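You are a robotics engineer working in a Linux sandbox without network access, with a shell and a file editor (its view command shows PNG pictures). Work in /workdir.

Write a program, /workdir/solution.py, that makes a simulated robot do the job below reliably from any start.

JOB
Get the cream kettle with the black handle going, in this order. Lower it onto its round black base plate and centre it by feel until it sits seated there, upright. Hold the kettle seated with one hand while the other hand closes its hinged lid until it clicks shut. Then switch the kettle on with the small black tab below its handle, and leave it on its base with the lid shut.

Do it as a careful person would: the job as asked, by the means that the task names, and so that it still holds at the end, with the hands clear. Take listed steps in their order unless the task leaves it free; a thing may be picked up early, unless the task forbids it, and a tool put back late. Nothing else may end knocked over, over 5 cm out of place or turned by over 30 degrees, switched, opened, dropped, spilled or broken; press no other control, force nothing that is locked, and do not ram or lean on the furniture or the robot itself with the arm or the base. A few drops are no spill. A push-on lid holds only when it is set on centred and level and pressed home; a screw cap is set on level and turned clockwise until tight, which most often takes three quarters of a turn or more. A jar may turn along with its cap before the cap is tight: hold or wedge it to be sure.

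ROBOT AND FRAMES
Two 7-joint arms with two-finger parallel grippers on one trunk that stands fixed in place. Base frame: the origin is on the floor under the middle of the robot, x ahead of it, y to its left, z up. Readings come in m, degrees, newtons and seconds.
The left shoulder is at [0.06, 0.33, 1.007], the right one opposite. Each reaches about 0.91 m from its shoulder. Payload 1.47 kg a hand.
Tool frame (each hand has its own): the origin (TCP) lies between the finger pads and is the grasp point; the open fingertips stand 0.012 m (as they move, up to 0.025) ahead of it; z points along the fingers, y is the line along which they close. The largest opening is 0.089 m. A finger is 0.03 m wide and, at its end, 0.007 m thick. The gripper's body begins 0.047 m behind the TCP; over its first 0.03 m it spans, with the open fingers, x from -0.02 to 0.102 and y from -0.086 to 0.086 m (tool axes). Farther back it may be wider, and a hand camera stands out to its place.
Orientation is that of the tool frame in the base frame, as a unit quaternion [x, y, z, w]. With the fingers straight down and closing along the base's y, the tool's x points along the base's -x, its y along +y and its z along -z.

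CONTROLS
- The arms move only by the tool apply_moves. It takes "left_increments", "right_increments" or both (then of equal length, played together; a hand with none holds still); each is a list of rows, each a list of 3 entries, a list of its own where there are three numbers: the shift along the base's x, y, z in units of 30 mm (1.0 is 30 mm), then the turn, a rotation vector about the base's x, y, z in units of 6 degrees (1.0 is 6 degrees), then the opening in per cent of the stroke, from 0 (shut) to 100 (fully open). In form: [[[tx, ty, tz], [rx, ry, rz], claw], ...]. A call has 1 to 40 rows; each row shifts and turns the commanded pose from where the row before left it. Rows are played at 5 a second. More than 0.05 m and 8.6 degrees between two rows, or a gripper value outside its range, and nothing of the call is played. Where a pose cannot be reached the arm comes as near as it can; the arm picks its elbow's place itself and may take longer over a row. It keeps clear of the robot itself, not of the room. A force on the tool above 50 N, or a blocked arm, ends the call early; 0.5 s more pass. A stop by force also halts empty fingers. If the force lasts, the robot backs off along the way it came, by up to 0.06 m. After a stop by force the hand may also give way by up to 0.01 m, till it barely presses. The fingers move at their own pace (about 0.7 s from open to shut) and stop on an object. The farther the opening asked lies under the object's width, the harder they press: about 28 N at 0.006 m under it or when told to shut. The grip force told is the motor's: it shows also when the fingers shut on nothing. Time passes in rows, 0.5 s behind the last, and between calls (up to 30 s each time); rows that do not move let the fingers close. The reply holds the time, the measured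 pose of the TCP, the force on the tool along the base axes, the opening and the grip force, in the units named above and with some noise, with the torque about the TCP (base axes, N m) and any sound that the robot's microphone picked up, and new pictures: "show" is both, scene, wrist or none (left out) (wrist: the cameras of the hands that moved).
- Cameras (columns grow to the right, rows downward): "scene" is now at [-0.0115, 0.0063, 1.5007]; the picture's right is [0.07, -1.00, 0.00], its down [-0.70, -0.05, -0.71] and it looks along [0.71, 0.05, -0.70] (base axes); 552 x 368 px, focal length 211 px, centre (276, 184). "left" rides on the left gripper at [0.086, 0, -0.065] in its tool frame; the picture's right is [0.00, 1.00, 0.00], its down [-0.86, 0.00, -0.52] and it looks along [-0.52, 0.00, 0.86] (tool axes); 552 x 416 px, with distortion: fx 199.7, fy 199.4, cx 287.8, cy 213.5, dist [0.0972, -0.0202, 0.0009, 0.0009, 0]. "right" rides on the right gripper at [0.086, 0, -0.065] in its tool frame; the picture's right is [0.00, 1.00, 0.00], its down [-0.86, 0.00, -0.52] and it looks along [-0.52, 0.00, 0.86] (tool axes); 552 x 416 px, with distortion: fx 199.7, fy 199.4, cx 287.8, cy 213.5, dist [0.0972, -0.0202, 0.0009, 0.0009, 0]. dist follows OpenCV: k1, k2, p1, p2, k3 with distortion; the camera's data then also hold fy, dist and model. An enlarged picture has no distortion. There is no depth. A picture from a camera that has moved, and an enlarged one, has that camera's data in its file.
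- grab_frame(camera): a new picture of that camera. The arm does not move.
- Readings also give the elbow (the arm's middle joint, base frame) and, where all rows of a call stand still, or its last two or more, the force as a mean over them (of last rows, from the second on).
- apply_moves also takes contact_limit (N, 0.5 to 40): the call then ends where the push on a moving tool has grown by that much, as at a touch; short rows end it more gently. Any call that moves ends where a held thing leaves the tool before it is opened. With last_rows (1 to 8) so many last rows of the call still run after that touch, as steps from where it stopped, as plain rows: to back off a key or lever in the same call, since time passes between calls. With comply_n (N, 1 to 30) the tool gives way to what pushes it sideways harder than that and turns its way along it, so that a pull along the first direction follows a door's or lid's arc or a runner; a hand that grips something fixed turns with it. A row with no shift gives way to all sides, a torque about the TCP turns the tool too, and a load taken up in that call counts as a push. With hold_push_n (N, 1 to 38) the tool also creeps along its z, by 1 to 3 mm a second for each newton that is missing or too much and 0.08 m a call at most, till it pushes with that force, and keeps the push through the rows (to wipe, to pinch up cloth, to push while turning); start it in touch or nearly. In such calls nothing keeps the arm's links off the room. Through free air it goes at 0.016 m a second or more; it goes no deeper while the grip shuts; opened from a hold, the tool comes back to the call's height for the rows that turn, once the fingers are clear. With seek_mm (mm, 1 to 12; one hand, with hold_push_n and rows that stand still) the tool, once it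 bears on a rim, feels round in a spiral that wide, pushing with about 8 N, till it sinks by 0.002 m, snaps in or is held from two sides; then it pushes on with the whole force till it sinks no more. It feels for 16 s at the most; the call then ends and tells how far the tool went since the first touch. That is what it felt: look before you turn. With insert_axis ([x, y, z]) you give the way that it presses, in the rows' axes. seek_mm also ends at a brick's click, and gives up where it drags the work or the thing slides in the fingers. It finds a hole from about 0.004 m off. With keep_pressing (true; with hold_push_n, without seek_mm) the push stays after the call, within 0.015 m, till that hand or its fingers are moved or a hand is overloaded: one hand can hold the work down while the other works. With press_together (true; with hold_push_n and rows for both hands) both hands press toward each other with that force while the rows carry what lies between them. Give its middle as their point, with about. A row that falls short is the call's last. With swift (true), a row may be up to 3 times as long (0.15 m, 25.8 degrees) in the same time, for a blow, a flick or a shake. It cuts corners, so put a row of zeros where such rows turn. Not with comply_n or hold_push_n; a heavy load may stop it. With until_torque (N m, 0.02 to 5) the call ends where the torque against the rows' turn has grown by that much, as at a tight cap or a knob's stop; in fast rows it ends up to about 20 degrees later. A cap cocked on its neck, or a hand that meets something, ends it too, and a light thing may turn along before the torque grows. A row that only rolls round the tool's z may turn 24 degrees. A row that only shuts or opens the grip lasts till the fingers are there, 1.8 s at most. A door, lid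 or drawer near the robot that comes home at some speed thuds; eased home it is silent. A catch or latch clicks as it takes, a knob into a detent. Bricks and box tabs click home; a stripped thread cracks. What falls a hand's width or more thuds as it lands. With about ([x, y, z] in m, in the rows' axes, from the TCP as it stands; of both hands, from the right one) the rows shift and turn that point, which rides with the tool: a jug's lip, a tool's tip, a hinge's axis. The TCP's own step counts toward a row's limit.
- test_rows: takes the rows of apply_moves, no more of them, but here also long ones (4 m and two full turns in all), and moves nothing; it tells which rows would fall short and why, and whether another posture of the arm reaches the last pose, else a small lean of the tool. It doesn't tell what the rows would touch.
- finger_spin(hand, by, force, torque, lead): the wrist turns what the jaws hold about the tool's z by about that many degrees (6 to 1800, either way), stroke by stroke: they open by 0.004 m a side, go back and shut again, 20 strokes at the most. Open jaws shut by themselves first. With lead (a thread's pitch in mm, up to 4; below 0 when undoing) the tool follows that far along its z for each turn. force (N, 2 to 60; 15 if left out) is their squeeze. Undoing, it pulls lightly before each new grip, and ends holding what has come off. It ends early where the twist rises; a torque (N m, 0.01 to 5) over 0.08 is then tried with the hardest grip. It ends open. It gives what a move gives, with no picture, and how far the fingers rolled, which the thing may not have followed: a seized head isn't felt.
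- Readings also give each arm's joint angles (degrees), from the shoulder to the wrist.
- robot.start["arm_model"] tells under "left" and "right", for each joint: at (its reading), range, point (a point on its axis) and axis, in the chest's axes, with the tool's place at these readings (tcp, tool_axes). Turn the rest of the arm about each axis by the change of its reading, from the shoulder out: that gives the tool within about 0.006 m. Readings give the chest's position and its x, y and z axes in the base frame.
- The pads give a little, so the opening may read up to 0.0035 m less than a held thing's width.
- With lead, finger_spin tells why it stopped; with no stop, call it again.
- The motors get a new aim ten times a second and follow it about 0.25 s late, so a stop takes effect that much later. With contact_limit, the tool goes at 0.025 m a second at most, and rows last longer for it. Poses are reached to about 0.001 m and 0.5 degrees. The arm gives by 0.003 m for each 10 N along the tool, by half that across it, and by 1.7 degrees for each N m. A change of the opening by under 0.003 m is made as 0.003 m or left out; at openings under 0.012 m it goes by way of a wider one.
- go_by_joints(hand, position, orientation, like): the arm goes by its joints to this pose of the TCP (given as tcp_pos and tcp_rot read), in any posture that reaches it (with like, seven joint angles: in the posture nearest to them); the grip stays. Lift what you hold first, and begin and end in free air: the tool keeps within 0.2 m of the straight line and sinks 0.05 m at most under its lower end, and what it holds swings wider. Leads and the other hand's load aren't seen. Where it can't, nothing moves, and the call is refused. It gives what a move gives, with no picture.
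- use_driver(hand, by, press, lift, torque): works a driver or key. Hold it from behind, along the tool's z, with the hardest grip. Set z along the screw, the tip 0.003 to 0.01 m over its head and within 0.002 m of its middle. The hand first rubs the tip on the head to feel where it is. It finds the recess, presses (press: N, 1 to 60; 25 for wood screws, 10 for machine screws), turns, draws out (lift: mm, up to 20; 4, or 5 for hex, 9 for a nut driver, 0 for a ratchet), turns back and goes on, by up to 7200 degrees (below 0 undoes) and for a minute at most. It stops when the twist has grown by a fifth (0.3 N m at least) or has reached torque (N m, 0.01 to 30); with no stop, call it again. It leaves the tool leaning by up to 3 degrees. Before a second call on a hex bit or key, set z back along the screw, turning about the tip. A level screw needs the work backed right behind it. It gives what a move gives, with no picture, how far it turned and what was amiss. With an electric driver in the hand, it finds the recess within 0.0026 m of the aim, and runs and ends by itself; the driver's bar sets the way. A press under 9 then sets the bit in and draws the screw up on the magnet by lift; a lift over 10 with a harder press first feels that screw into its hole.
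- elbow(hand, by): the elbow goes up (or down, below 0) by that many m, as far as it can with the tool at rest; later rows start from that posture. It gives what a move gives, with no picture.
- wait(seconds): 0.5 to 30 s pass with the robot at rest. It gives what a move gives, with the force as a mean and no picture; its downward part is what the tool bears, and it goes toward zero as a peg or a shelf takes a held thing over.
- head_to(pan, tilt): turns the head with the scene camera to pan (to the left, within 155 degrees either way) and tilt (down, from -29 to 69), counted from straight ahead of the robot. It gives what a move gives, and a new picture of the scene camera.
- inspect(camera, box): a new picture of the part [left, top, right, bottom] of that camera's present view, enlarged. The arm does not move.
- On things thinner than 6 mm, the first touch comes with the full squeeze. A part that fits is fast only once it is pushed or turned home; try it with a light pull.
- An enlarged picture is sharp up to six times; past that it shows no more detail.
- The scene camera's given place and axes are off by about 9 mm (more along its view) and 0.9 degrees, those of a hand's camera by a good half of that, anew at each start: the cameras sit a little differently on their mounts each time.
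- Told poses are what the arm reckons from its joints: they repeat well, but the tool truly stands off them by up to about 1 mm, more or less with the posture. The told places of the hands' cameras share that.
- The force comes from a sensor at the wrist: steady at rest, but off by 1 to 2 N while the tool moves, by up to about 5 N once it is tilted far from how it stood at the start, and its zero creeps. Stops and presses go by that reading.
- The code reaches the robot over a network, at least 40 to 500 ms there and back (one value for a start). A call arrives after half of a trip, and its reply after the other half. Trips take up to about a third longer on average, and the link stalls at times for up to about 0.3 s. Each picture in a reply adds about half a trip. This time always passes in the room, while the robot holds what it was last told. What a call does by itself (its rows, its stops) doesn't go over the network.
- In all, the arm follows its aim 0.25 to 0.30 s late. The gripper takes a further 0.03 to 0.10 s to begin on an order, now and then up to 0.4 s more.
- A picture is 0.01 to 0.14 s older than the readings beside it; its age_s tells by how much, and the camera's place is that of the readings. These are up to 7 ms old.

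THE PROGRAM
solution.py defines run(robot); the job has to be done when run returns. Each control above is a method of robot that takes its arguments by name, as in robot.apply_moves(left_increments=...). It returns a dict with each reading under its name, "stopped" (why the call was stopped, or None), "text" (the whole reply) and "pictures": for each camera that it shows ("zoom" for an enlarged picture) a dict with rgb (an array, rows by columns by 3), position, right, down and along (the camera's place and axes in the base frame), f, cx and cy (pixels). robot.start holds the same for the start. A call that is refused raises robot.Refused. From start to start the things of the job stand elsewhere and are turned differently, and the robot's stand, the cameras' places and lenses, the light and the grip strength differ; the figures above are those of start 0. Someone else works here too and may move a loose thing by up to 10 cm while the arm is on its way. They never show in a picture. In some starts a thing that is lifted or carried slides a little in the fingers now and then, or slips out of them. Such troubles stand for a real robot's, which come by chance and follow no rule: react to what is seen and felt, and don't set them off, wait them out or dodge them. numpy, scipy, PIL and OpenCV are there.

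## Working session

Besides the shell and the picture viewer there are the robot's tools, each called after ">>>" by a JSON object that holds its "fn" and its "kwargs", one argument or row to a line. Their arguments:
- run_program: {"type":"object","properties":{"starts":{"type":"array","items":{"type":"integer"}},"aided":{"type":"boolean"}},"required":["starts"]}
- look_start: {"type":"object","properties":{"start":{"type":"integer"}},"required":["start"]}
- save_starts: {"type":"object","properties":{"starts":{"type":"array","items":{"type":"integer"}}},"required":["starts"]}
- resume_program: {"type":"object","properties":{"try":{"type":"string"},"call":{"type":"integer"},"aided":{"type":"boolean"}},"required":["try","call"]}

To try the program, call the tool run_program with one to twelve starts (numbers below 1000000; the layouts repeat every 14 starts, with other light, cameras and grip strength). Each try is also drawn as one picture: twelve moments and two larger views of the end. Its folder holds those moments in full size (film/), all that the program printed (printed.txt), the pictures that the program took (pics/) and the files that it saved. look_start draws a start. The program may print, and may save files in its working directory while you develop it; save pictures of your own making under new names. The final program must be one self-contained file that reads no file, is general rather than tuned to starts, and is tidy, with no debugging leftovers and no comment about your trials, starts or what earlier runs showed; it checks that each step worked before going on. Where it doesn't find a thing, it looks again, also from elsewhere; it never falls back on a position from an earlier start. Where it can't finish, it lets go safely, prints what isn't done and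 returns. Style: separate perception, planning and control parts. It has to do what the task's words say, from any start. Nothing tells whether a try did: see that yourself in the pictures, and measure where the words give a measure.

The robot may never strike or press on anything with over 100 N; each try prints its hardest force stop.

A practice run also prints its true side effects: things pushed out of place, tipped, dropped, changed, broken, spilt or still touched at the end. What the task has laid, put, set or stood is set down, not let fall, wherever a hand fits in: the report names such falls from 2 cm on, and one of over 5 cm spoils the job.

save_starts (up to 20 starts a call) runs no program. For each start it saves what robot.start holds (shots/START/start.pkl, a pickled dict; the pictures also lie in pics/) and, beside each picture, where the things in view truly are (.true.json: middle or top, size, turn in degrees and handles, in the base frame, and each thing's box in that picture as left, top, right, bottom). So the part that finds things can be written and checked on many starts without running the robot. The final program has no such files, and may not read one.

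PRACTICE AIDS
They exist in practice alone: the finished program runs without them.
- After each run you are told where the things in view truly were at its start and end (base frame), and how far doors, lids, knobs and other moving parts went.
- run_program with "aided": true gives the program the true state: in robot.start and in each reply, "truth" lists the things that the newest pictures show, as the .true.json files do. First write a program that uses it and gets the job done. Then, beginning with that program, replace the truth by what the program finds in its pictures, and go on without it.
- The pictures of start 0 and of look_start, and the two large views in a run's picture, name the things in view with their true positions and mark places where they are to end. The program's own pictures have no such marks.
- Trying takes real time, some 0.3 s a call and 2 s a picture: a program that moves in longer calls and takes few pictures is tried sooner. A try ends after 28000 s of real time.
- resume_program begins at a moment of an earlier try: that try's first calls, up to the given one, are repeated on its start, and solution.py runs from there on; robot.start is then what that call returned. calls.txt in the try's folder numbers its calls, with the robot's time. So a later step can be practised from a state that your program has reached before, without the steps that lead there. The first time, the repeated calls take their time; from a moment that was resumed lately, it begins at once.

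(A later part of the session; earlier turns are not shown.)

```bash
cd /workdir/dev && cat p5_body.py p6_job.py
```

```text
# ======================================================================================
# Control: the robot's motions and senses
# ======================================================================================

class Body:
    """The robot's controls, with the poses and openings last asked of its hands."""

    def __init__(self, robot):
        self.robot, self.reading, self.sounds = robot, robot.start, []
        self.arms = {hand: Arm(robot.start, hand) for hand in HANDS}
        self.aim = {hand: self.pose(hand) for hand in HANDS}
        self.asked_opening = {hand: self.opening(hand) for hand in HANDS}
        self.mounts = {camera: np.zeros(6) for camera in (*HANDS, "scene")}
        self.first_balls = [self.balls(hand) for hand in HANDS]

    def pose(self, hand):
        frame = Rotation.from_quat(self.reading[f"{hand}_tcp_rot"]).as_matrix()
        return np.array(self.reading[f"{hand}_tcp_pos"]), frame

    def posture(self, hand):
        return np.array(self.reading[f"{hand}_joint angles"])

    def opening(self, hand):
        return self.reading[f"{hand}_opening"]

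    def force(self, hand):
        return np.array(self.reading.get(f"{hand}_mean force", self.reading[f"{hand}_ft_force"]))

    def balls(self, hand):
        return self.arms[hand].balls(self.posture(hand), self.opening(hand))

    def note(self, reply):
        """Keeps a reply's readings and sounds; returns why the motion was stopped, if it was."""
        self.reading = reply
        if "heard" in reply:
            self.sounds.append(str(reply["heard"]))
        return reply["stopped"]

    def rest(self, seconds=0.5):
        self.note(self.robot.wait(seconds=seconds))

    def glide(self, hand, poses, pace=0.02, opening=None, rest=0, limit=None):
        """Takes the tool through poses (place, frame) at pace metres a row, then rests some rows."""
        if opening is not None:
            self.asked_opening[hand] = opening
        claw = float(np.clip(100.0 * self.asked_opening[hand] / FULL_OPENING, 0.0, 100.0))
        rows, (place, frame) = [], self.aim[hand]
        for next_place, next_frame in poses:
            shift, twist = next_place - place, turn_between(frame, next_frame)
            count = math.ceil(max(np.linalg.norm(shift), 0.004 * np.linalg.norm(twist), 1e-6) / pace)
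            rows += [[(shift / count / 0.03).tolist(), (twist / count / 6.0).tolist(), claw]] * count
            place, frame = next_place, next_frame
        rows += [[[0.0] * 3, [0.0] * 3, claw]] * rest
        self.aim[hand] = place, frame
        guard = {} if limit is None else {"contact_limit": limit}
        for first in range(0, len(rows), 40):
            stopped = self.note(self.robot.apply_moves(**{f"{hand}_increments": rows[first:first + 40]}, **guard))
            if stopped:
                self.aim[hand] = self.pose(hand)
                raise Trouble(f"the {hand} hand was stopped: {stopped}")

    def shift(self, hand, by, **how):
        place, frame = self.aim[hand]
        self.glide(hand, [(place + by, frame)], **how)

    def grip(self, hand, opening):
        self.glide(hand, [], opening=opening, rest=3)

    def hop(self, hand, posture, splits=3):
        """Goes straight by the joints to a posture, in halves where it is far or the robot refuses."""
        here = self.posture(hand)
        places = self.arms[hand].forward(np.linspace(here, posture, 3))[0]
        change, bulge = np.abs(posture - here), np.linalg.norm(places[1] - (places[0] + places[2]) / 2)
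        if change[:4].max() <= 50.0 and change.max() <= 120.0 and bulge < 0.045:
            place, frame = self.arms[hand].pose(posture)
            try:
                stopped = self.note(self.robot.go_by_joints(
                    hand=hand, position=place.tolist(), like=posture.tolist(),
                    orientation=Rotation.from_matrix(frame).as_quat().tolist()))
            except self.robot.Refused as refusal:
                if not splits:
                    raise Trouble(f"the {hand} arm refused a way: {refusal}") from refusal
                splits -= 1
            else:
                self.aim[hand] = self.pose(hand) if stopped else (place, frame)
                if stopped:
                    raise Trouble(f"the {hand} arm was stopped: {stopped}")
                if np.abs(posture - self.posture(hand)).max() > 35.0:
                    raise Trouble(f"the {hand} arm took another posture")
                return
        self.hop(hand, (here + posture) / 2, splits)
        self.hop(hand, posture, splits)

    def press(self, hand, lowest, most, since):
        """Pushes down in small steps till it has touched and something has clicked since that sound.

        It goes no lower and no harder than told. Returns whether it touched and heard a click."""
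        self.rest()
        free, touched = self.force(hand), False
        for _ in range(70):
            self.shift(hand, -0.002 * UP, rest=2)
            push = (self.force(hand) - free)[2]
            clicked = any("click" in sound for sound in self.sounds[since:])
            touched = touched or push > 1.2
            if (touched and clicked) or push > most or self.pose(hand)[0][2] < lowest:
                break
        return touched, clicked

    def view_of(self, camera, picture):
        return View(camera, picture, self.mounts, [self.balls(hand) for hand in HANDS])

    def picture(self, camera):
        return self.view_of(camera, self.robot.grab_frame(camera=camera)["pictures"][camera])

    def face(self, point):
        """Turns the head toward a point; returns its picture."""
        tilt = math.degrees(math.atan2(1.5 - point[2], math.hypot(*point[:2])))
        reply = self.robot.head_to(pan=bearing(point), tilt=min(tilt, 60.0))
        self.note(reply)
        return self.view_of("scene", reply["pictures"]["scene"])

    def close_up(self, view, point, radius):
        """An enlarged picture of a point's surroundings, where that shows more than the view itself."""
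        pixel, inside = view.project(point)
        half = view.focal[0] * radius / np.linalg.norm(point - view.placed()[0])
        if not inside or half > 130:
            return view
        box = np.r_[np.maximum(pixel - half, 0), np.minimum(pixel + half, view.size)].astype(int)
        return self.view_of(view.camera, self.robot.inspect(camera=view.camera, box=box.tolist())["pictures"]["zoom"])


# ======================================================================================
# Control: looking and going about
# ======================================================================================

# Places for a hand to look from: bearing off the counter's middle, reach, rise, pitch and wrist roll.
SURVEYS = (((-10.0, 0.33, 0.285, 75.0, -165.0), (0.0, 0.56, 0.295, 55.0, 0.0), (35.0, 0.37, 0.32, 80.0, 125.0)),
           ((-15.0, 0.45, 0.3, 65.0, -30.0), (15.0, 0.48, 0.3, 60.0, 160.0), (25.0, 0.42, 0.32, 70.0, 30.0)))
WHOLE_AREA = ((0.25, 1.0), (-0.8, 0.8))
# How far a thing may be from where it is expected: three shifts and three turns.
STANDING = (0.006, 0.006, 0.004, 0.3, 0.3, 4.0)
HANGING = (0.006, 0.006, 0.006, 3.0, 3.0, 5.0)
SEATED = (0.006, 0.006, 0.0004, 0.15, 0.15, 4.0)
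LYING = (0.005, 0.005, 0.002, 0.1, 0.1, 0.0)
LEVEL = np.array([1.0, 1.0, 0.0])


def survey_postures(arm, middle, stations):
    facing = bearing(middle - arm.shoulder)
    for aside, reach, rise, pitch, roll in stations:
        yaw = facing + OUTWARD[arm.hand] * aside
        guess = [-OUTWARD[arm.hand] * yaw, -10.0, 0.0, 70.0, 0.0, 70.0, 0.0]
        place = arm.shoulder + reach * heading(yaw) + rise * UP
        yield np.r_[arm.solve(guess, place, tool_frame(yaw, pitch), 30)[0][0, :6], roll]


def pose_gap(first, second):
    """How far two poses of the tool are apart; a degree counts as two millimetres."""
    return max(np.linalg.norm(first[0] - second[0]), 0.002 * np.linalg.norm(turn_between(first[1], second[1])))


class Scout:
    """Keeps track of the room, the kettle and its base, and takes the arms about among them."""

    def __init__(self, body):
        self.body, self.stations = body, cycle(SURVEYS)
        self.kettle = self.base = self.planner = None

    def survey(self):
        """Looks the counter over with all cameras, each time from other places than the last."""
        body, stations = self.body, next(self.stations)
        early = [View(camera, picture, body.mounts, body.first_balls)
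                 for camera, picture in body.robot.start["pictures"].items()]
        views = [body.face(rough_counter(early))]
        middle = rough_counter(early + views)
        for hand in HANDS:
            for posture in survey_postures(body.arms[hand], middle, stations):
                body.hop(hand, posture)
                body.rest()
                views.append(body.picture(hand))
            body.hop(hand, PARK)
        height = calibrate(early + views, body.mounts)
        kettle = find(Kettle(UP * height, lid=self.kettle.lid if self.kettle else LID_OPEN), views, *WHOLE_AREA)
        base = kettle and find(Base(UP * height), views, *WHOLE_AREA, [kettle])
        if base is None:
            raise Trouble("the kettle and its base were not both found")
        room = Room(views if self.planner else early + views, height, [kettle, base])
        self.kettle, self.base, self.planner = kettle, base, Planner(body.arms, room)

    def pictures(self, hands, point, radius):
        """Whole pictures and close-ups of a point's surroundings, from the head and these hands."""
        whole = [self.body.face(point)] + [self.body.picture(hand) for hand in hands]
        return whole, [self.body.close_up(view, point, radius) for view in whole]

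    def sight(self, thing, spread, hands, other):
        """A thing's pose in new pictures; where it is no longer seen, the surroundings are searched."""
        middle, radius = (0.12 * UP, 0.19) if isinstance(thing, Kettle) else (0.01 * UP, 0.13)
        for _ in range(2):
            whole, close = self.pictures(hands, thing.point(middle), radius)
            (fitted,), shifted = fit([thing], close, [spread], [other])
            count, share = support(fitted, shifted, [other])
            if count >= 25 and share >= 0.55:
                return fitted
            x, y, _ = thing.place
            thing = find(standing(thing.place, 0.0, thing), whole, (x - 0.15, x + 0.15), (y - 0.15, y + 0.15), [other])
            if thing is None:
                break
        raise Trouble(f"the {type(fitted).__name__.lower()} is not seen")

    def see_kettle(self, hands=(), spread=STANDING):
        self.kettle = self.sight(self.kettle, spread, hands, self.base)

    def see_base(self):
        self.base = self.sight(self.base, LYING, (), self.kettle)

    def see_both(self, hands, resting=False):
        """Looks at the kettle's foot and the base together; returns whether both were seen."""
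        close = self.pictures(hands, self.base.place + 0.06 * UP, 0.17)[1]
        (kettle, base), shifted = fit([self.kettle, self.base], close, [HANGING, LYING])
        if resting and kettle.tilt < 1.5:
            kettle = standing(kettle.place * LEVEL + (base.place[2] + BASE_FLOOR) * UP, kettle.yaw, kettle)
            (kettle, base), shifted = fit([kettle, base], close, [SEATED, SEATED[:5] + (0.0,)])
        found = [support(kettle, shifted, [base]), support(base, shifted, [kettle])]
        if any(count < 12 or share < 0.5 for count, share in found):
            return False
        self.kettle, self.base = kettle, base
        return True

    def watch(self, hand, resting=False):
        """Takes a free hand to a place from which it sees the kettle's foot and the base."""
        for posture in self.planner.lookouts(hand, self.kettle, self.base, [self.body.balls(OTHER[hand])]):
            self.go(hand, posture)
            if self.see_both(HANDS, resting):
                return
        raise Trouble("the kettle and its base are not seen together")

    def off_seat(self):
        """The shift that would bring the kettle onto the middle of its base."""
        return self.base.place + UP * BASE_FLOOR - self.kettle.place

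    def go(self, hand, posture):
        """Takes an arm to a posture, clear of everything known."""
        body, way = self.body, [posture]
        if np.abs(body.posture(hand) - posture).max() < 3.0:
            return
        if self.planner:
            things = [self.kettle, self.base, body.balls(OTHER[hand])]
            way = self.planner.route(hand, body.posture(hand), posture, body.opening(hand), things)[1:]
        for step in way:
            body.hop(hand, step)

    def park(self, *hands):
        for hand in hands:
            self.go(hand, PARK)

    def approach(self, option, opening):
        """Brings a hand to the start of a stroke and lines it up with the kettle as seen from there."""
        body, hand = self.body, option.hand
        body.grip(hand, opening)
        self.go(hand, option.postures[0])
        planned = body.aim[hand]
        for _ in range(2):
            self.see_kettle([hand])
            poses = option.stroke.poses(self.kettle.upright())
            if pose_gap(poses[0], planned) > 0.025:
                raise Trouble("the kettle has been moved")
            gap = pose_gap(poses[0], body.aim[hand])
            body.glide(hand, poses[:1])
            if gap < 0.008:
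                break
        return poses


# ======================================================================================
# Control: carrying the kettle
# ======================================================================================

LEAST_WEIGHT, RESTING_LOAD = 9.0, 3.0


class Hook:
    """A hand in the handle's loop. While the kettle hangs on it, its known pose follows the hand."""

    def __init__(self, scout, option):
        self.scout, self.body, self.hand, self.stroke = scout, scout.body, option.hand, option.stroke
        self.empty, self.grasp, self.trail = self.body.force(self.hand), None, []

    def stroke_poses(self):
        return self.stroke.poses(self.scout.kettle.upright())

    def load(self):
        return (self.empty - self.body.force(self.hand))[2]

    def note_grasp(self):
        place, frame = self.body.pose(self.hand)
        self.grasp = (self.scout.kettle.place - place) @ frame, frame.T @ self.scout.kettle.frame

    def move(self, poses, **how):
        try:
            self.body.glide(self.hand, poses, **how)
        finally:
            place, frame = self.body.pose(self.hand)
            self.scout.kettle = replace(self.scout.kettle, place=place + frame @ self.grasp[0],
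                                        frame=frame @ self.grasp[1])

    def shift(self, by, **how):
        place, frame = self.body.aim[self.hand]
        self.move([(place + by, frame)], **how)

    def enter(self):
        self.body.glide(self.hand, self.stroke_poses(), pace=0.01, limit=5.0, rest=2)
        self.empty = self.body.force(self.hand)
        if pose_gap(self.body.pose(self.hand), self.body.aim[self.hand]) > 0.005:
            raise Trouble("the fingers did not get into the handle")

    def lift(self, height):
        """Spreads the fingers and lifts; the wrist rolls to make up for the kettle's sag."""
        body, hand, kettle = self.body, self.hand, self.scout.kettle
        place, frame = self.stroke_poses()[-1]
        body.glide(hand, [(place, frame)])
        self.note_grasp()
        body.grip(hand, FULL_OPENING)
        rolled = turn(HOOK_ROLL * heading(kettle.yaw + 90.0)) @ frame
        self.move([(place + 0.008 * UP, rolled), (place + (height + 0.003) * UP, rolled)], pace=0.005, rest=3)
        self.scout.kettle = replace(kettle, place=kettle.place + height * UP)
        self.note_grasp()
        if self.load() < LEAST_WEIGHT:
            raise Trouble("the kettle did not come up")
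        self.scout.see_kettle([hand], HANGING)
        self.note_grasp()

    def carry(self, poses):
        """Takes the kettle through poses, keeping the wrist's roll and allowing for the arm's sag."""
        place, frame = self.body.aim[self.hand]
        kettle, way = self.scout.kettle, []
        for pose in poses:
            turned = turn(UP * wrap(pose.yaw - kettle.yaw))
            way.append((pose.place + turned @ (place - kettle.place), turned @ frame))
        for first in range(0, len(way), 4):
            self.trail.append(self.body.aim[self.hand])
            self.move(way[first:first + 4], pace=0.006, limit=6.0, rest=2)
            self.trail += way[first:first + 4]
            if pose_gap(self.body.pose(self.hand), self.body.aim[self.hand]) > 0.014:
                raise Trouble("the arm fell short with the kettle")
            if self.load() < LEAST_WEIGHT:
                raise Trouble("the kettle no longer hangs freely")

    def set_down(self, floor):
        """Lowers the kettle till it stands, giving way to whatever pushes it aside, and lets it go."""
        self.body.rest()
        hanging = self.body.force(self.hand)
        if self.load() > LEAST_WEIGHT:
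            self.shift(min(0.0, floor + 0.01 - self.scout.kettle.place[2]) * UP, pace=0.004, rest=2)
        for _ in range(40):
            if self.load() < RESTING_LOAD:
                break
            push = self.body.force(self.hand) - hanging
            give = 0.001 * unit(push * LEVEL) if np.linalg.norm(push[:2]) > 2.0 else 0.0
            self.shift(give - (0.0015 if push[2] > 1.5 else 0.0025) * UP, rest=2)
        else:
            raise Trouble("the kettle did not come to rest")
        self.body.grip(self.hand, HOOK_OPENING)
        self.grasp, self.trail = None, []
        self.body.glide(self.hand, self.stroke_poses()[-1:], pace=0.005)

    def withdraw(self):
        """Takes the hand out; a kettle that still hangs on it first goes back to where it stood."""
        if self.grasp is not None:
            self.body.rest()
            if self.load() > LEAST_WEIGHT:
                with suppress(Trouble):
                    self.move(self.trail[::-1], pace=0.006, limit=6.0)
            self.set_down(self.scout.base.place[2] + BASE_HEIGHT)
        place, frame = self.body.aim[self.hand]
        depth = max(0.0, (place - self.stroke_poses()[0][0]) @ frame[:, 2])
        self.body.shift(self.hand, -depth * frame[:, 2], pace=0.01)


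# ======================================================================================
# Control: the job
# ======================================================================================

WELL_CENTRED, WITHIN_RIM = 0.003, 0.0065
ATTEMPTS = 8


class Job:
    """The three steps, each of which checks its own result and leaves the hands in free air."""

    def __init__(self, robot):
        self.body = Body(robot)
        self.scout = Scout(self.body)
        self.seated = self.lid_shut = self.switched_on = False

    def left_to_do(self):
        steps = {"seat the kettle on its base": self.seated, "shut the lid": self.lid_shut,
                 "switch the kettle on": self.switched_on}
        return [step for step, done in steps.items() if not done]

    def take_stock(self):
        """Parks the hands and sees where the kettle and its base are now."""
        scout = self.scout
        scout.park(*HANDS)
        if scout.planner is None:
            scout.survey()
            return
        try:
            scout.see_kettle(spread=STANDING if self.seated else HANGING)
            if np.linalg.norm(scout.off_seat()) > 0.05:
                scout.see_base()
        except Trouble:
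            scout.survey()
        if np.linalg.norm(scout.off_seat()[:2]) > 2 * WITHIN_RIM:
            self.seated = self.switched_on = False

    def seat(self):
        """Carries the kettle to its base, by way of other places where it needs a new grip."""
        scout = self.scout
        for _ in range(5):
            carry = scout.planner.next_carry(scout.kettle.upright(), scout.base)
            hand = carry.hook.hand
            scout.park(OTHER[hand])
            scout.approach(carry.hook, HOOK_OPENING)
            hook = Hook(scout, carry.hook)
            try:
                hook.enter()
                hook.lift(scout.base.place[2] + CARRY_HEIGHT - scout.kettle.place[2])
                hook.carry(carry.poses)
                if scout.base.distance(carry.goal.place) < 0:
                    self.centre(hook)
                    return
                hook.set_down(carry.goal.place[2])
            finally:
                hook.withdraw()
            scout.see_kettle([hand])
        raise Trouble("the kettle did not get to its base")

    def centre(self, hook):
        """Lowers the kettle onto its base; where it sits off the middle, it is lifted and set anew."""
        scout, watcher, allowance = self.scout, OTHER[hook.hand], np.zeros(3)
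        for tolerance in (WELL_CENTRED, WELL_CENTRED, 0.0045, WITHIN_RIM):
            if hook.grasp is None:
                hook.lift(0.016)
            if not (allowance.any() and scout.see_both(HANDS)):
                scout.watch(watcher)
            hook.note_grasp()
            hook.shift((scout.off_seat() + allowance) * LEVEL, pace=0.004)
            hook.set_down(scout.base.place[2] + BASE_FLOOR)
            if not scout.see_both(HANDS, resting=True):
                scout.watch(watcher, resting=True)
            miss = scout.off_seat() * LEVEL
            if np.linalg.norm(miss) < tolerance and scout.kettle.tilt < 1.5:
                self.seated = True
                return
            allowance = np.clip(allowance + 0.6 * miss, -0.004, 0.004)
        raise Trouble("the kettle does not sit in the middle of its base")

    def shut_lid(self):
        """Holds the kettle by its handle while the other hand tips the lid and presses it home."""
        scout, body = self.scout, self.body
        _, hold, lid = scout.planner.hold_and_shut(scout.kettle.upright(), scout.base, 24)
        if hold is None:
            self.seated = False
            raise Trouble("the arms have no room to shut the lid")
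        scout.park(lid.hand)
        holding = scout.approach(hold, BAR_OPENING)
        try:
            body.glide(hold.hand, holding, pace=0.01, limit=5.0)
            body.grip(hold.hand, 0.0)
            self.check_hold(hold.hand)
            self.push_lid(lid)
            self.check_hold(hold.hand)
        finally:
            body.grip(hold.hand, BAR_OPENING)
            body.glide(hold.hand, holding[:1], pace=0.01)
        scout.park(lid.hand, hold.hand)

    def check_hold(self, hand):
        if not 1.2 * HANDLE_RADIUS < self.body.opening(hand) < 3.0 * HANDLE_RADIUS:
            raise Trouble("the hand does not hold the handle")

    def push_lid(self, option):
        scout, body, hand = self.scout, self.body, option.hand
        body.grip(hand, 0.0)
        scout.go(hand, option.postures[0])
        poses, since = option.stroke.poses(scout.kettle.upright()), len(body.sounds)
        try:
            body.glide(hand, poses, pace=0.006, limit=8.0)
            scout.kettle = replace(scout.kettle, lid=0.0)
            self.lid_shut = all(body.press(hand, poses[-1][0][2] - 0.045, 43.0, since))
        finally:
            place, frame = body.aim[hand]
            body.glide(hand, [(place * LEVEL + poses[3][0][2] * UP, frame)] if place[2] < poses[3][0][2] else [], pace=0.01)
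        if not self.lid_shut:
            raise Trouble("the lid did not click")

    def switch_on(self):
        """Presses the tab down, then feels for it once more to be sure that it has stayed down."""
        scout, body = self.scout, self.body
        option = scout.planner.best_option(scout.planner.switches, scout.kettle.upright(), [scout.base], seeds=30)
        if option is None:
            self.seated = False
            raise Trouble("the arms have no room to press the switch")
        hand, poses = option.hand, scout.approach(option, 0.0)
        try:
            body.glide(hand, poses[:2], pace=0.01, limit=5.0)
            if not body.press(hand, poses[2][0][2] - 0.008, 25.0, len(body.sounds))[1]:
                raise Trouble("the switch did not click")
            level = body.pose(hand)[0][2]
            body.glide(hand, poses[1:2], pace=0.005, rest=5)
            if any(body.press(hand, level + 0.003, 3.0, len(body.sounds))):
                self.seated = False
                raise Trouble("the switch did not stay down")
            self.switched_on = True
        finally:
            body.glide(hand, poses[1::-1], pace=0.01)

    def work(self):
        self.take_stock()
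        if not self.seated:
            self.seat()
        if not self.lid_shut:
            self.shut_lid()
        if not self.switched_on:
            self.switch_on()
        self.take_stock()


def run(robot):
    job, failures = Job(robot), (Trouble, robot.Refused, ValueError)
    for _ in range(ATTEMPTS):
        try:
            job.work()
        except failures as trouble:
            print(f"Setback: {trouble}.")
        else:
            if not job.left_to_do():
                break
    for hand in HANDS:
        with suppress(*failures):
            job.scout.park(hand)
    left = job.left_to_do()
    print(f"Not done: {', '.join(left)}." if left else "The kettle is on its base, shut and switched on.")
```

```bash
cd /workdir/dev && cat p1_view.py p2_things.py
```

```text
# ======================================================================================
# Perception: cameras and the counter
# ======================================================================================

class View:
    """One picture, with its camera's place corrected by what is known of its mount."""

    def __init__(self, camera, picture, mounts, blockers=()):
        self.camera, self.mounts, self.blockers = camera, mounts, blockers
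        self.told_place = np.array(picture["position"], float)
        axes = np.array([picture["right"], picture["down"], picture["along"]], float)
        self.told_axes = Rotation.from_matrix(axes).as_matrix()
        self.focal = np.array([picture["f"], picture.get("fy", picture["f"])], float)
        self.centre = np.array([picture["cx"], picture["cy"]], float) - 0.5
        self.distortion = np.array(picture.get("dist", np.zeros(5)), float)
        self.size = np.array(picture["rgb"].shape[1::-1])
        logs = np.log(cv2.GaussianBlur(picture["rgb"].astype(np.float32), (0, 0), 0.8) + 6.0)
        self.light = logs.mean(2)
        self.warmth = logs[..., 0] - logs[..., 2]
        self.green = logs[..., 1] - 0.5 * (logs[..., 0] + logs[..., 2])

    def placed(self, mount=None):
        """The camera's place and its axes as rows; a mount is a shift and a turn in those axes."""
        mount = self.mounts[self.camera] if mount is None else mount
        return self.told_place + mount[:3] @ self.told_axes, turn(mount[3:]).T @ self.told_axes

    def shifted(self, shift):
        """The same picture, as if its camera had stood elsewhere by that much along its own axes."""
        view = copy(self)
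        view.told_place = self.told_place + shift @ self.told_axes
        return view

    def project(self, points):
        """The points' pixels, and whether each lies in the picture."""
        place, axes = self.placed()
        local = (points - place) @ axes.T
        flat = np.clip(local[..., :2] / np.maximum(local[..., 2:], 1e-3), -1.6, 1.6)
        k1, k2, p1, p2, _ = self.distortion
        x, y = flat[..., 0], flat[..., 1]
        square = np.minimum(x * x + y * y, 3.5)
        radial = 1 + k1 * square + k2 * square ** 2
        bent = np.stack([x * radial + 2 * p1 * x * y + p2 * (square + 2 * x * x),
                         y * radial + p1 * (square + 2 * y * y) + 2 * p2 * x * y], -1)
        pixels = bent * self.focal + self.centre
        inside = (local[..., 2] > 0.02) & np.all((pixels >= 1) & (pixels <= self.size - 2), -1)
        return pixels, inside

    def sample(self, layer, pixels):
        return ndimage.map_coordinates(layer, [pixels[..., 1], pixels[..., 0]], order=1, mode="nearest")

    def at(self, layer, points):
        """A layer's values where the points appear; zero outside the picture."""
        pixels, inside = self.project(points)
        return self.sample(layer, pixels) * inside

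    def wood(self):
        """Where a whole picture shows the wooden counter: its warmest large part."""
        lit = self.light > np.percentile(self.light, 95) - 1.7
        warmth = cv2.GaussianBlur(self.warmth, (0, 0), 0.7)
        mask = lit & (warmth > np.percentile(warmth[lit], 92) - 0.19) & (np.abs(self.green) < 0.2)
        mask &= self.light > np.percentile(self.light[mask], 70) - 0.85
        labels, _ = ndimage.label(ndimage.binary_opening(mask, np.ones((3, 3))))
        return ((labels > 0) & (np.bincount(labels.ravel())[labels] > 250)).astype(np.float32)


def level_grid(x_range, y_range, step, height):
    x, y = np.meshgrid(np.arange(*x_range, step), np.arange(*y_range, step), indexing="ij")
    return np.stack([x, y, np.full_like(x, height)], -1)


def grain_layer(view):
    """The fine pattern of the wood in a picture; zero on everything else."""
    mask = ndimage.binary_erosion(view.wood(), iterations=2).astype(np.float32)
    mean = cv2.GaussianBlur(view.light * mask, (0, 0), 4) / (cv2.GaussianBlur(mask, (0, 0), 4) + 1e-4)
    return np.clip(view.light - mean, -0.08, 0.08) * mask


def rough_counter(views):
    """The middle of the counter, at the height at which the pictures agree best on the wood."""
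    woods, found = [view.wood() for view in views], []
    for height in np.arange(0.72, 1.0, 0.01):
        grid = level_grid((0.3, 1.0), (-0.8, 0.8), 0.01, height)
        votes = sum(view.at(wood, grid) for view, wood in zip(views, woods)) + 1e-6
        middle = np.average(grid.reshape(-1, 3), 0, votes.ravel() ** 2)
        found.append(((votes ** 3).sum() / (votes ** 2).sum(), middle))
    return max(found, key=lambda item: item[0])[1]


def match_grain(views, grains, height, reach):
    """Patches of the counter that two pictures share: both views, both places, and a weight."""
    step, half = 0.0025, 18
    grid = level_grid((0.2, 1.1), (-0.9, 0.9), step, height)
    maps = [view.at(grain, grid) for view, grain in zip(views, grains)]
    cover = [cv2.blur((m != 0).astype(np.float32), (2 * half, 2 * half)) for m in maps]
    edge, found = half + reach, []
    for row in range(edge, grid.shape[0] - edge, half):
        for column in range(edge, grid.shape[1] - edge, half):
            seen = [i for i in range(len(views)) if cover[i][row, column] > 0.6]
            for first, second in ((a, b) for a in seen for b in seen if a < b):
                patch = maps[first][row - half:row + half, column - half:column + half]
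                area = maps[second][row - edge:row + edge, column - edge:column + edge]
                score = cv2.matchTemplate(area, patch, cv2.TM_CCORR_NORMED)
                r, c = np.unravel_index(np.argmax(score), score.shape)
                if score[r, c] < 0.5 or min(r, c) == 0 or max(r, c) == 2 * reach:
                    continue
                near = score[r - 1:r + 2, c - 1:c + 2].astype(float)
                slope = np.array([near[2, 1] - near[0, 1], near[1, 2] - near[1, 0]]) / 2
                skew = (near[0, 2] + near[2, 0] - near[0, 0] - near[2, 2]) / 4
                curve = np.array([[2 * near[1, 1] - near[0, 1] - near[2, 1], skew],
                                  [skew, 2 * near[1, 1] - near[1, 0] - near[1, 2]]])
                if np.linalg.eigvalsh(curve)[0] < 0.004:
                    continue
                shift = (np.array([r, c]) - reach + np.linalg.solve(curve, slope)) * step
                weight = np.linalg.cholesky(curve / (1.05 - near[1, 1])).T / step
                found.append((first, second, grid[row, column], grid[row, column] + [*shift, 0.0], weight))
    return [np.array(part) for part in zip(*found)]


def calibrate(views, mounts):
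    """Fits the cameras' mounts so that all pictures agree on the counter; returns its height."""
    cameras = sorted(mounts)
    spread = np.concatenate([np.array([0.005, 0.005, 0.008, 0.5, 0.5, 0.5]) * (1.7 if c == "scene" else 1)
                             for c in cameras])
    grains = [grain_layer(view) for view in views]
    rough = rough_counter(views)[2]
    height = max(rough + np.arange(-0.04, 0.041, 0.02),
                 key=lambda h: sum(map(len, match_grain(views[::2], grains[::2], h, 8))))
    for reach in (12, 5, 3):
        matches = match_grain(views, grains, height, reach)
        if not matches or len(matches[0]) < 40:
            raise Trouble("the pictures share too little of the counter")
        first, second, here, there, weight = matches
        places, axes = map(np.array, zip(*(view.placed() for view in views)))
        rays = [np.einsum("nij,nj->ni", axes[i], p - places[i]) for i, p in ((first, here), (second, there))]

        def misfit(values):
            fitted = dict(zip(cameras, (values[:-1] * spread).reshape(-1, 6)))
            places, axes = map(np.array, zip(*(view.placed(fitted[view.camera]) for view in views)))
            hits = []
            for index, ray in zip((first, second), rays):
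                way = np.einsum("nji,nj->ni", axes[index], ray)
                hits.append(places[index, :2] + way[:, :2] * (values[-1] - places[index, 2:]) / way[:, 2:])
            return np.r_[2.0 * np.einsum("nij,nj->ni", weight, hits[0] - hits[1]).ravel(), 0.7 * values[:-1]]

        values = np.r_[np.concatenate([mounts[c] for c in cameras]) / spread, height]
        for loss in ("soft_l1", "cauchy"):
            values = least_squares(misfit, values, loss=loss, x_scale="jac", max_nfev=30).x
        mounts.update(zip(cameras, (values[:-1] * spread).reshape(-1, 6)))
        height = float(values[-1])
    return height


# ======================================================================================
# Perception: the kettle and its base
# ======================================================================================

# The kettle's frame starts at the middle of its foot: x toward the handle, z up.
SKIRT_RADIUS, SKIRT_HEIGHT = 0.0788, 0.0171
RIM_RADIUS, RIM_HEIGHT = 0.0577, 0.195
SPOUT_REACH, SPOUT_RISE, SPOUT_WIDTH = 0.0215, 0.0036, 16.7
HANDLE_LINE = np.array([(0.0733, 0.1795), (0.1034, 0.1802), (0.1145, 0.1719), (0.1218, 0.1571),
                        (0.1267, 0.0669), (0.1185, 0.0513), (0.1054, 0.0445), (0.0806, 0.0382)])
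HANDLE_RADIUS = 0.011
GAUGE_BEARING, GAUGE_HALF_WIDTH, GAUGE_SPAN = -101.5, 0.0123, (0.035, 0.125)
TAB_BEARING, TAB_HALF_WIDTH, TAB_SPAN, TAB_HEIGHT = -60.0, 0.0113, (0.098, 0.125), 0.0225
HINGE = np.array([0.061, 0.0, 0.199])
LID_OPEN, LID_MIDDLE, LID_RADIUS, LID_LENGTH = 82.0, 0.062, 0.0586, 0.11
KNOB_ALONG, KNOB_ABOVE = 0.078, 0.026
BASE_RADIUS, BASE_HEIGHT, BASE_FLOOR = 0.0903, 0.022, 0.016
CAMERA_PLAY = (0.0012, 0.0012, 0.003)
SIDEWAYS = np.array([0.0, 1.0, 0.0])


def unit(vectors):
    return vectors / np.linalg.norm(vectors, axis=-1, keepdims=True)


def ring(angles):
    return np.column_stack([np.cos(np.radians(angles)), np.sin(np.radians(angles)), 0.0 * angles])


def wall_radius(height):
    return np.interp(height, (0.035, RIM_HEIGHT), (SKIRT_RADIUS, RIM_RADIUS + 0.004))


def lid_point(angle, along, above):
    """A point that swings with the lid, in the kettle's frame."""
    return HINGE + turn(SIDEWAYS * angle) @ [-along, 0.0, above]


def handle_line(count):
    corners = np.insert(HANDLE_LINE, 1, 0.0, axis=1)
    length = np.r_[0.0, np.cumsum(np.linalg.norm(np.diff(corners, axis=0), axis=1))]
    return np.column_stack([np.interp(np.linspace(0.0, length[-1], count), length, c) for c in corners.T])


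def tube_outline(line, radius, eye, side):
    """One side of a tube as the eye sees it: points, tangents and the way out of the tube."""
    along = unit(np.gradient(line, axis=0))
    out = side * unit(np.cross(along, line - eye))
    return line + radius * out, along, out


def straight_edge(start, end, toward_light, count):
    return (np.linspace(start, end, count), np.tile(unit(end - start), (count, 1)),
            np.tile(toward_light, (count, 1)))


@dataclass(frozen=True)
class Thing:
    place: np.ndarray
    frame: np.ndarray = field(default_factory=lambda: np.eye(3))

    def point(self, local):
        return self.place + np.asarray(local) @ self.frame.T

    def local(self, points):
        return (points - self.place) @ self.frame

    def moved(self, change):
        """The thing shifted by change[:3] and turned by change[3:] about its own origin."""
        return replace(self, place=self.place + change[:3], frame=turn(change[3:]) @ self.frame)

    def hides(self, points, eye):
        steps = np.r_[0.006, 0.01, 0.015:0.6:0.0125][:, None, None]
        return (self.distance(points + steps * unit(eye - points)) < -0.0015).any(0)

    def edges(self, eye):
        """The dark parts' borders that the eye sees: points, tangents and the way to the light side."""
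        points, along, out = (np.vstack(part) for part in zip(*self.outline(self.local(eye))))
        points = self.point(points)
        seen = ~self.hides(points, eye)
        return points[seen], along[seen] @ self.frame.T, out[seen] @ self.frame.T


@dataclass(frozen=True)
class Kettle(Thing):
    lid: float = LID_OPEN

    @property
    def yaw(self):
        return bearing(self.frame[:, 0])

    @property
    def tilt(self):
        return math.degrees(math.acos(min(1.0, self.frame[2, 2])))

    def upright(self):
        return replace(self, frame=turn(UP * self.yaw))

    def parts_distance(self, points):
        """Signed distances from the body, the handle, the lid and the switch tab."""
        local = self.local(points)
        x, y, z = np.moveaxis(local, -1, 0)
        radius = np.hypot(x, y)
        spout = np.linalg.norm(local - [-0.06, 0.0, 0.178], axis=-1) - 0.022
        body = np.minimum(spout, box_distance(radius - wall_radius(z), np.abs(z - 0.098) - 0.098))
        handle = np.hypot(box_distance(x - 0.102, np.abs(z - 0.111) - 0.046) - 0.022, y) - HANDLE_RADIUS
        handle = np.where(x > 0.05, handle, 1.0)
        swung = (local - HINGE) @ turn(SIDEWAYS * self.lid)
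        disc = box_distance(np.hypot(swung[..., 0] + LID_MIDDLE, y) - LID_RADIUS,
                            -swung[..., 0] - LID_LENGTH, np.abs(swung[..., 2] - 0.002) - 0.007)
        knob = np.linalg.norm(swung - [-KNOB_ALONG, 0.0, KNOB_ABOVE - 0.01], axis=-1) - 0.012
        flat = np.abs(local @ turn(UP * TAB_BEARING) - [0.1, 0.0, TAB_HEIGHT])
        tab = box_distance(flat[..., 0] - 0.025, flat[..., 1] - TAB_HALF_WIDTH, flat[..., 2] - 0.004)
        return {"body": body, "handle": handle, "lid": np.minimum(disc, knob), "tab": tab}

    def distance(self, points, without=()):
        return np.min([d for part, d in self.parts_distance(points).items() if part not in without], axis=0)

    def outline(self, eye):
        angles = np.arange(-180.0, 180.0, 6.0)
        out = ring(angles)
        facing = out[out @ eye > SKIRT_RADIUS * 1.15]
        yield facing * SKIRT_RADIUS + UP * SKIRT_HEIGHT, np.cross(UP, facing), np.tile(UP, (len(facing), 1))
        lip = np.exp(-((180.0 - np.abs(angles)) / SPOUT_WIDTH) ** 2)[:, None]
        rim = out * (RIM_RADIUS + SPOUT_REACH * lip) + UP * (RIM_HEIGHT + SPOUT_RISE * lip)
        if eye[2] > RIM_HEIGHT + 0.03:
            points, along, away = tube_outline(rim, -0.0015, eye, -1.0)
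            yield points[4:-4], along[4:-4], away[4:-4]
        for side in (1.0, -1.0):
            yield tube_outline(handle_line(24), HANDLE_RADIUS, eye, side)
            out, across = heading(GAUGE_BEARING), side * heading(GAUGE_BEARING + 90.0)
            if unit(eye - out * SKIRT_RADIUS) @ out > 0.3:
                ends = [out * wall_radius(z) + across * GAUGE_HALF_WIDTH + UP * z for z in GAUGE_SPAN]
                yield straight_edge(*ends, across, 6)
            out, across = heading(TAB_BEARING), side * heading(TAB_BEARING + 90.0)
            level = UP * (TAB_HEIGHT - 0.003 * np.sign(eye @ across))
            yield straight_edge(*(out * r + across * TAB_HALF_WIDTH + level for r in TAB_SPAN), across, 5)
        if self.lid == LID_OPEN:
            lid = ring(np.arange(-130.0, 131.0, 13.0)) * (LID_RADIUS - 0.004) - [LID_MIDDLE, 0.0, 0.0]
            lid = HINGE + lid @ turn(SIDEWAYS * LID_OPEN).T
            side = np.sign((eye - HINGE) @ turn(SIDEWAYS * LID_OPEN)[:, 2])
            points, along, away = tube_outline(lid, 0.004, eye, -side)
            clear = np.abs(points[:, 1]) > 0.04
            yield points[clear], along[clear], away[clear]


@dataclass(frozen=True)
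class Base(Thing):

    def distance(self, points):
        x, y, z = np.moveaxis(self.local(points), -1, 0)
        return box_distance(np.hypot(x, y) - BASE_RADIUS, np.abs(z - BASE_HEIGHT / 2) - BASE_HEIGHT / 2)

    def outline(self, eye):
        out = ring(np.arange(0.0, 360.0, 5.0))
        near = (out @ eye > BASE_RADIUS)[:, None]
        yield out * BASE_RADIUS + UP * np.where(near, 0.0007, BASE_HEIGHT), np.cross(UP, out), out


@dataclass(frozen=True)
class Balls:
    """Spheres that stand for a part of the robot."""
    centres: np.ndarray
    radii: np.ndarray

    def distance(self, points):
        return (cdist(points.reshape(-1, 3), self.centres) - self.radii).min(1).reshape(points.shape[:-1])

    def hides(self, points, eye):
        apart = np.linalg.norm(self.centres - eye, axis=1) > self.radii + 0.02
        centres, rays = self.centres[apart] - eye, unit(points - eye)
        nearest = np.clip(rays @ centres.T, 0.0, np.linalg.norm(points - eye, axis=1, keepdims=True))
        misses = np.linalg.norm(nearest[..., None] * rays[:, None] - centres, axis=2)
        return (misses < self.radii[apart]).any(1)


def box_distance(*beyond):
    """A shape's signed distance, from how far a point lies beyond each of its faces."""
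    beyond = np.stack(beyond)
    return np.linalg.norm(np.maximum(beyond, 0.0), axis=0) + np.minimum(beyond.max(0), 0.0)


def seen_edges(thing, view, others):
    """A thing's edges in a picture: points, pixels, normals to the light side, pixels per metre."""
    eye, axes = view.placed()
    points, along, out = thing.edges(eye)
    pixels, seen = view.project(points)
    for blocker in (*others, *view.blockers):
        seen &= ~blocker.hides(points, eye)
    normals = unit((view.project(points + 1e-3 * along)[0] - pixels)[:, ::-1] * [1.0, -1.0] + 1e-9)
    normals *= np.sign(((view.project(points + 1e-3 * out)[0] - pixels) * normals).sum(1))[:, None]
    scale = view.focal[0] / np.maximum((points - eye) @ axes[2], 0.02)
    return points[seen], pixels[seen], normals[seen], scale[seen]


def measure_edges(thing, view, others, reach):
    """Looks across each edge for a step from dark to light; adds its offset (pixels) and contrast."""
    points, pixels, normals, scale = seen_edges(thing, view, others)
    steps = np.linspace(-1.0, 1.0, 33)
    offsets = steps * np.maximum(reach * scale, 3.0)[:, None]

    def light(offsets):
        return view.sample(view.light, pixels[:, None] + offsets[..., None] * normals[:, None])

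    width = np.maximum(1.0, offsets[:, 1:2] - offsets[:, :1])
    before, after = light(offsets - width), light(offsets + width)
    rise = (np.exp(0.7 * after) - np.exp(0.7 * before)) * (1.0 - 0.4 * steps ** 2)
    rows, peak = np.arange(len(points)), np.clip(rise.argmax(1), 1, len(steps) - 2)
    low, top, high = (rise[rows, peak + k] for k in (-1, 0, 1))
    between = np.clip(0.5 * (high - low) / np.maximum(2 * top - low - high, 1e-6), -1.0, 1.0)
    offset = offsets[rows, peak] + between * (offsets[:, 1] - offsets[:, 0])
    contrast = np.diff(light(offset[:, None] + np.array([-2.0, 2.0]) * width), axis=1)[:, 0]
    return points, pixels + offset[:, None] * normals, normals, scale, offset, contrast


def fit(things, views, spreads, others=(), reaches=(0.012, 0.008, 0.005, 0.003)):
    """Moves things onto their edges in the pictures, each by about its spread (3 shifts, 3 turns).

    Each picture's camera may be off by a little, too."""
    first, count = things, 6 * len(things)
    scales = np.r_[np.ravel(spreads), np.tile(CAMERA_PLAY, len(views))]
    values = np.zeros(len(scales))

    def unpack(values):
        changes = values * scales
        return ([thing.moved(change) for thing, change in zip(first, changes[:count].reshape(-1, 6))],
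                [view.shifted(shift) for view, shift in zip(views, changes[count:].reshape(-1, 3))])

    for reach in reaches:
        (things, shifted), marks = unpack(values), []
        for which, thing in enumerate(things):
            around = [*others, *things[:which], *things[which + 1:]]
            for index, view in enumerate(shifted):
                points, pixels, normals, scale, _, contrast = measure_edges(thing, view, around, reach)
                weight = np.clip(contrast - 0.25, 0.0, 0.5) * 2 / (0.25 * reach * scale + 0.5)
                marks.append((which, index, thing.local(points), pixels, normals * weight[:, None]))

        def misfit(values):
            things, views = unpack(values)
            misses = np.concatenate([((views[i].project(things[k].point(local))[0] - pixels) * normals).sum(1)
                                     for k, i, local, pixels, normals in marks])
            return np.r_[0.5 * np.sign(misses) * np.sqrt(np.log1p(misses ** 2)), values]

        values = least_squares(misfit, values, max_nfev=6).x
    return unpack(values)


def support(thing, views, others=()):
    """How many of a thing's edges the pictures show in their places, and what share that is."""
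    found = []
    for view in views:
        *_, scale, offset, contrast = measure_edges(thing, view, others, 0.005)
        found.extend((contrast > 0.35) & (np.abs(offset) < 0.002 * scale + 0.8))
    return sum(found), sum(found) / max(len(found), 1)


def contrast_at(thing, views, shifts, others):
    """For each shift of a thing, the mean step from dark to light across its edges."""
    total, count = np.zeros(len(shifts)), 1e-6
    for view in views:
        eye = view.placed()[0]
        points, _, out = (part[::2] for part in thing.edges(eye))
        seen = np.ones(len(points), bool)
        for blocker in (*others, *view.blockers):
            seen &= ~blocker.hides(points, eye)
        dark, light = (view.at(view.light, shifts[:, None] + (points + step * out)[seen])
                       for step in (-0.007, 0.007))
        total += (np.clip(light - dark, -0.3, 0.9) * (dark * light > 0)).sum(1)
        count += len(points)
    return total / count


def search(thing, views, x_range, y_range, others=()):
    """The likeliest poses of an upright thing in that area, from whole pictures."""
    step, tile = 0.0125, 12
    grid = level_grid(x_range, y_range, step, thing.place[2])
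    scores = np.zeros(grid.shape[:2])
    for row in range(0, grid.shape[0], tile):
        for column in range(0, grid.shape[1], tile):
            part = grid[row:row + tile, column:column + tile]
            middle = part.mean((0, 1))
            score = contrast_at(replace(thing, place=middle), views, part.reshape(-1, 3) - middle, others)
            scores[row:row + tile, column:column + tile] = score.reshape(part.shape[:2])
    peaks = scores == ndimage.maximum_filter(scores, 5)
    shifts = level_grid((-0.012, 0.013), (-0.012, 0.013), 0.006, 0.0).reshape(-1, 3)
    found = []
    for place in grid[peaks][np.argsort(-scores[peaks])[:4]]:
        for yaw in range(0, 360, 8) if isinstance(thing, Kettle) else [0]:
            turned = replace(thing, place=place, frame=turn(UP * yaw))
            score = contrast_at(turned, views, shifts, others)
            found.append((score.max(), replace(turned, place=place + shifts[score.argmax()])))
    return [thing for _, thing in sorted(found, key=lambda item: -item[0])[:4]]


def find(thing, views, x_range, y_range, others=()):
    """An upright thing's pose in that area, or None where the pictures do not show it."""
    spread = (0.02, 0.02, 0.002, 0.1, 0.1, 10.0 if isinstance(thing, Kettle) else 0.0)
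    found = [fit([guess], views, [spread], others) for guess in search(thing, views, x_range, y_range, others)]
    ratings = np.array([support(things[0], shifted, others) for things, shifted in found])
    best = np.argmax(ratings[:, 0] * ratings[:, 1] ** 2)
    return found[best][0][0] if ratings[best, 0] >= 45 and ratings[best, 1] >= 0.55 else None
```

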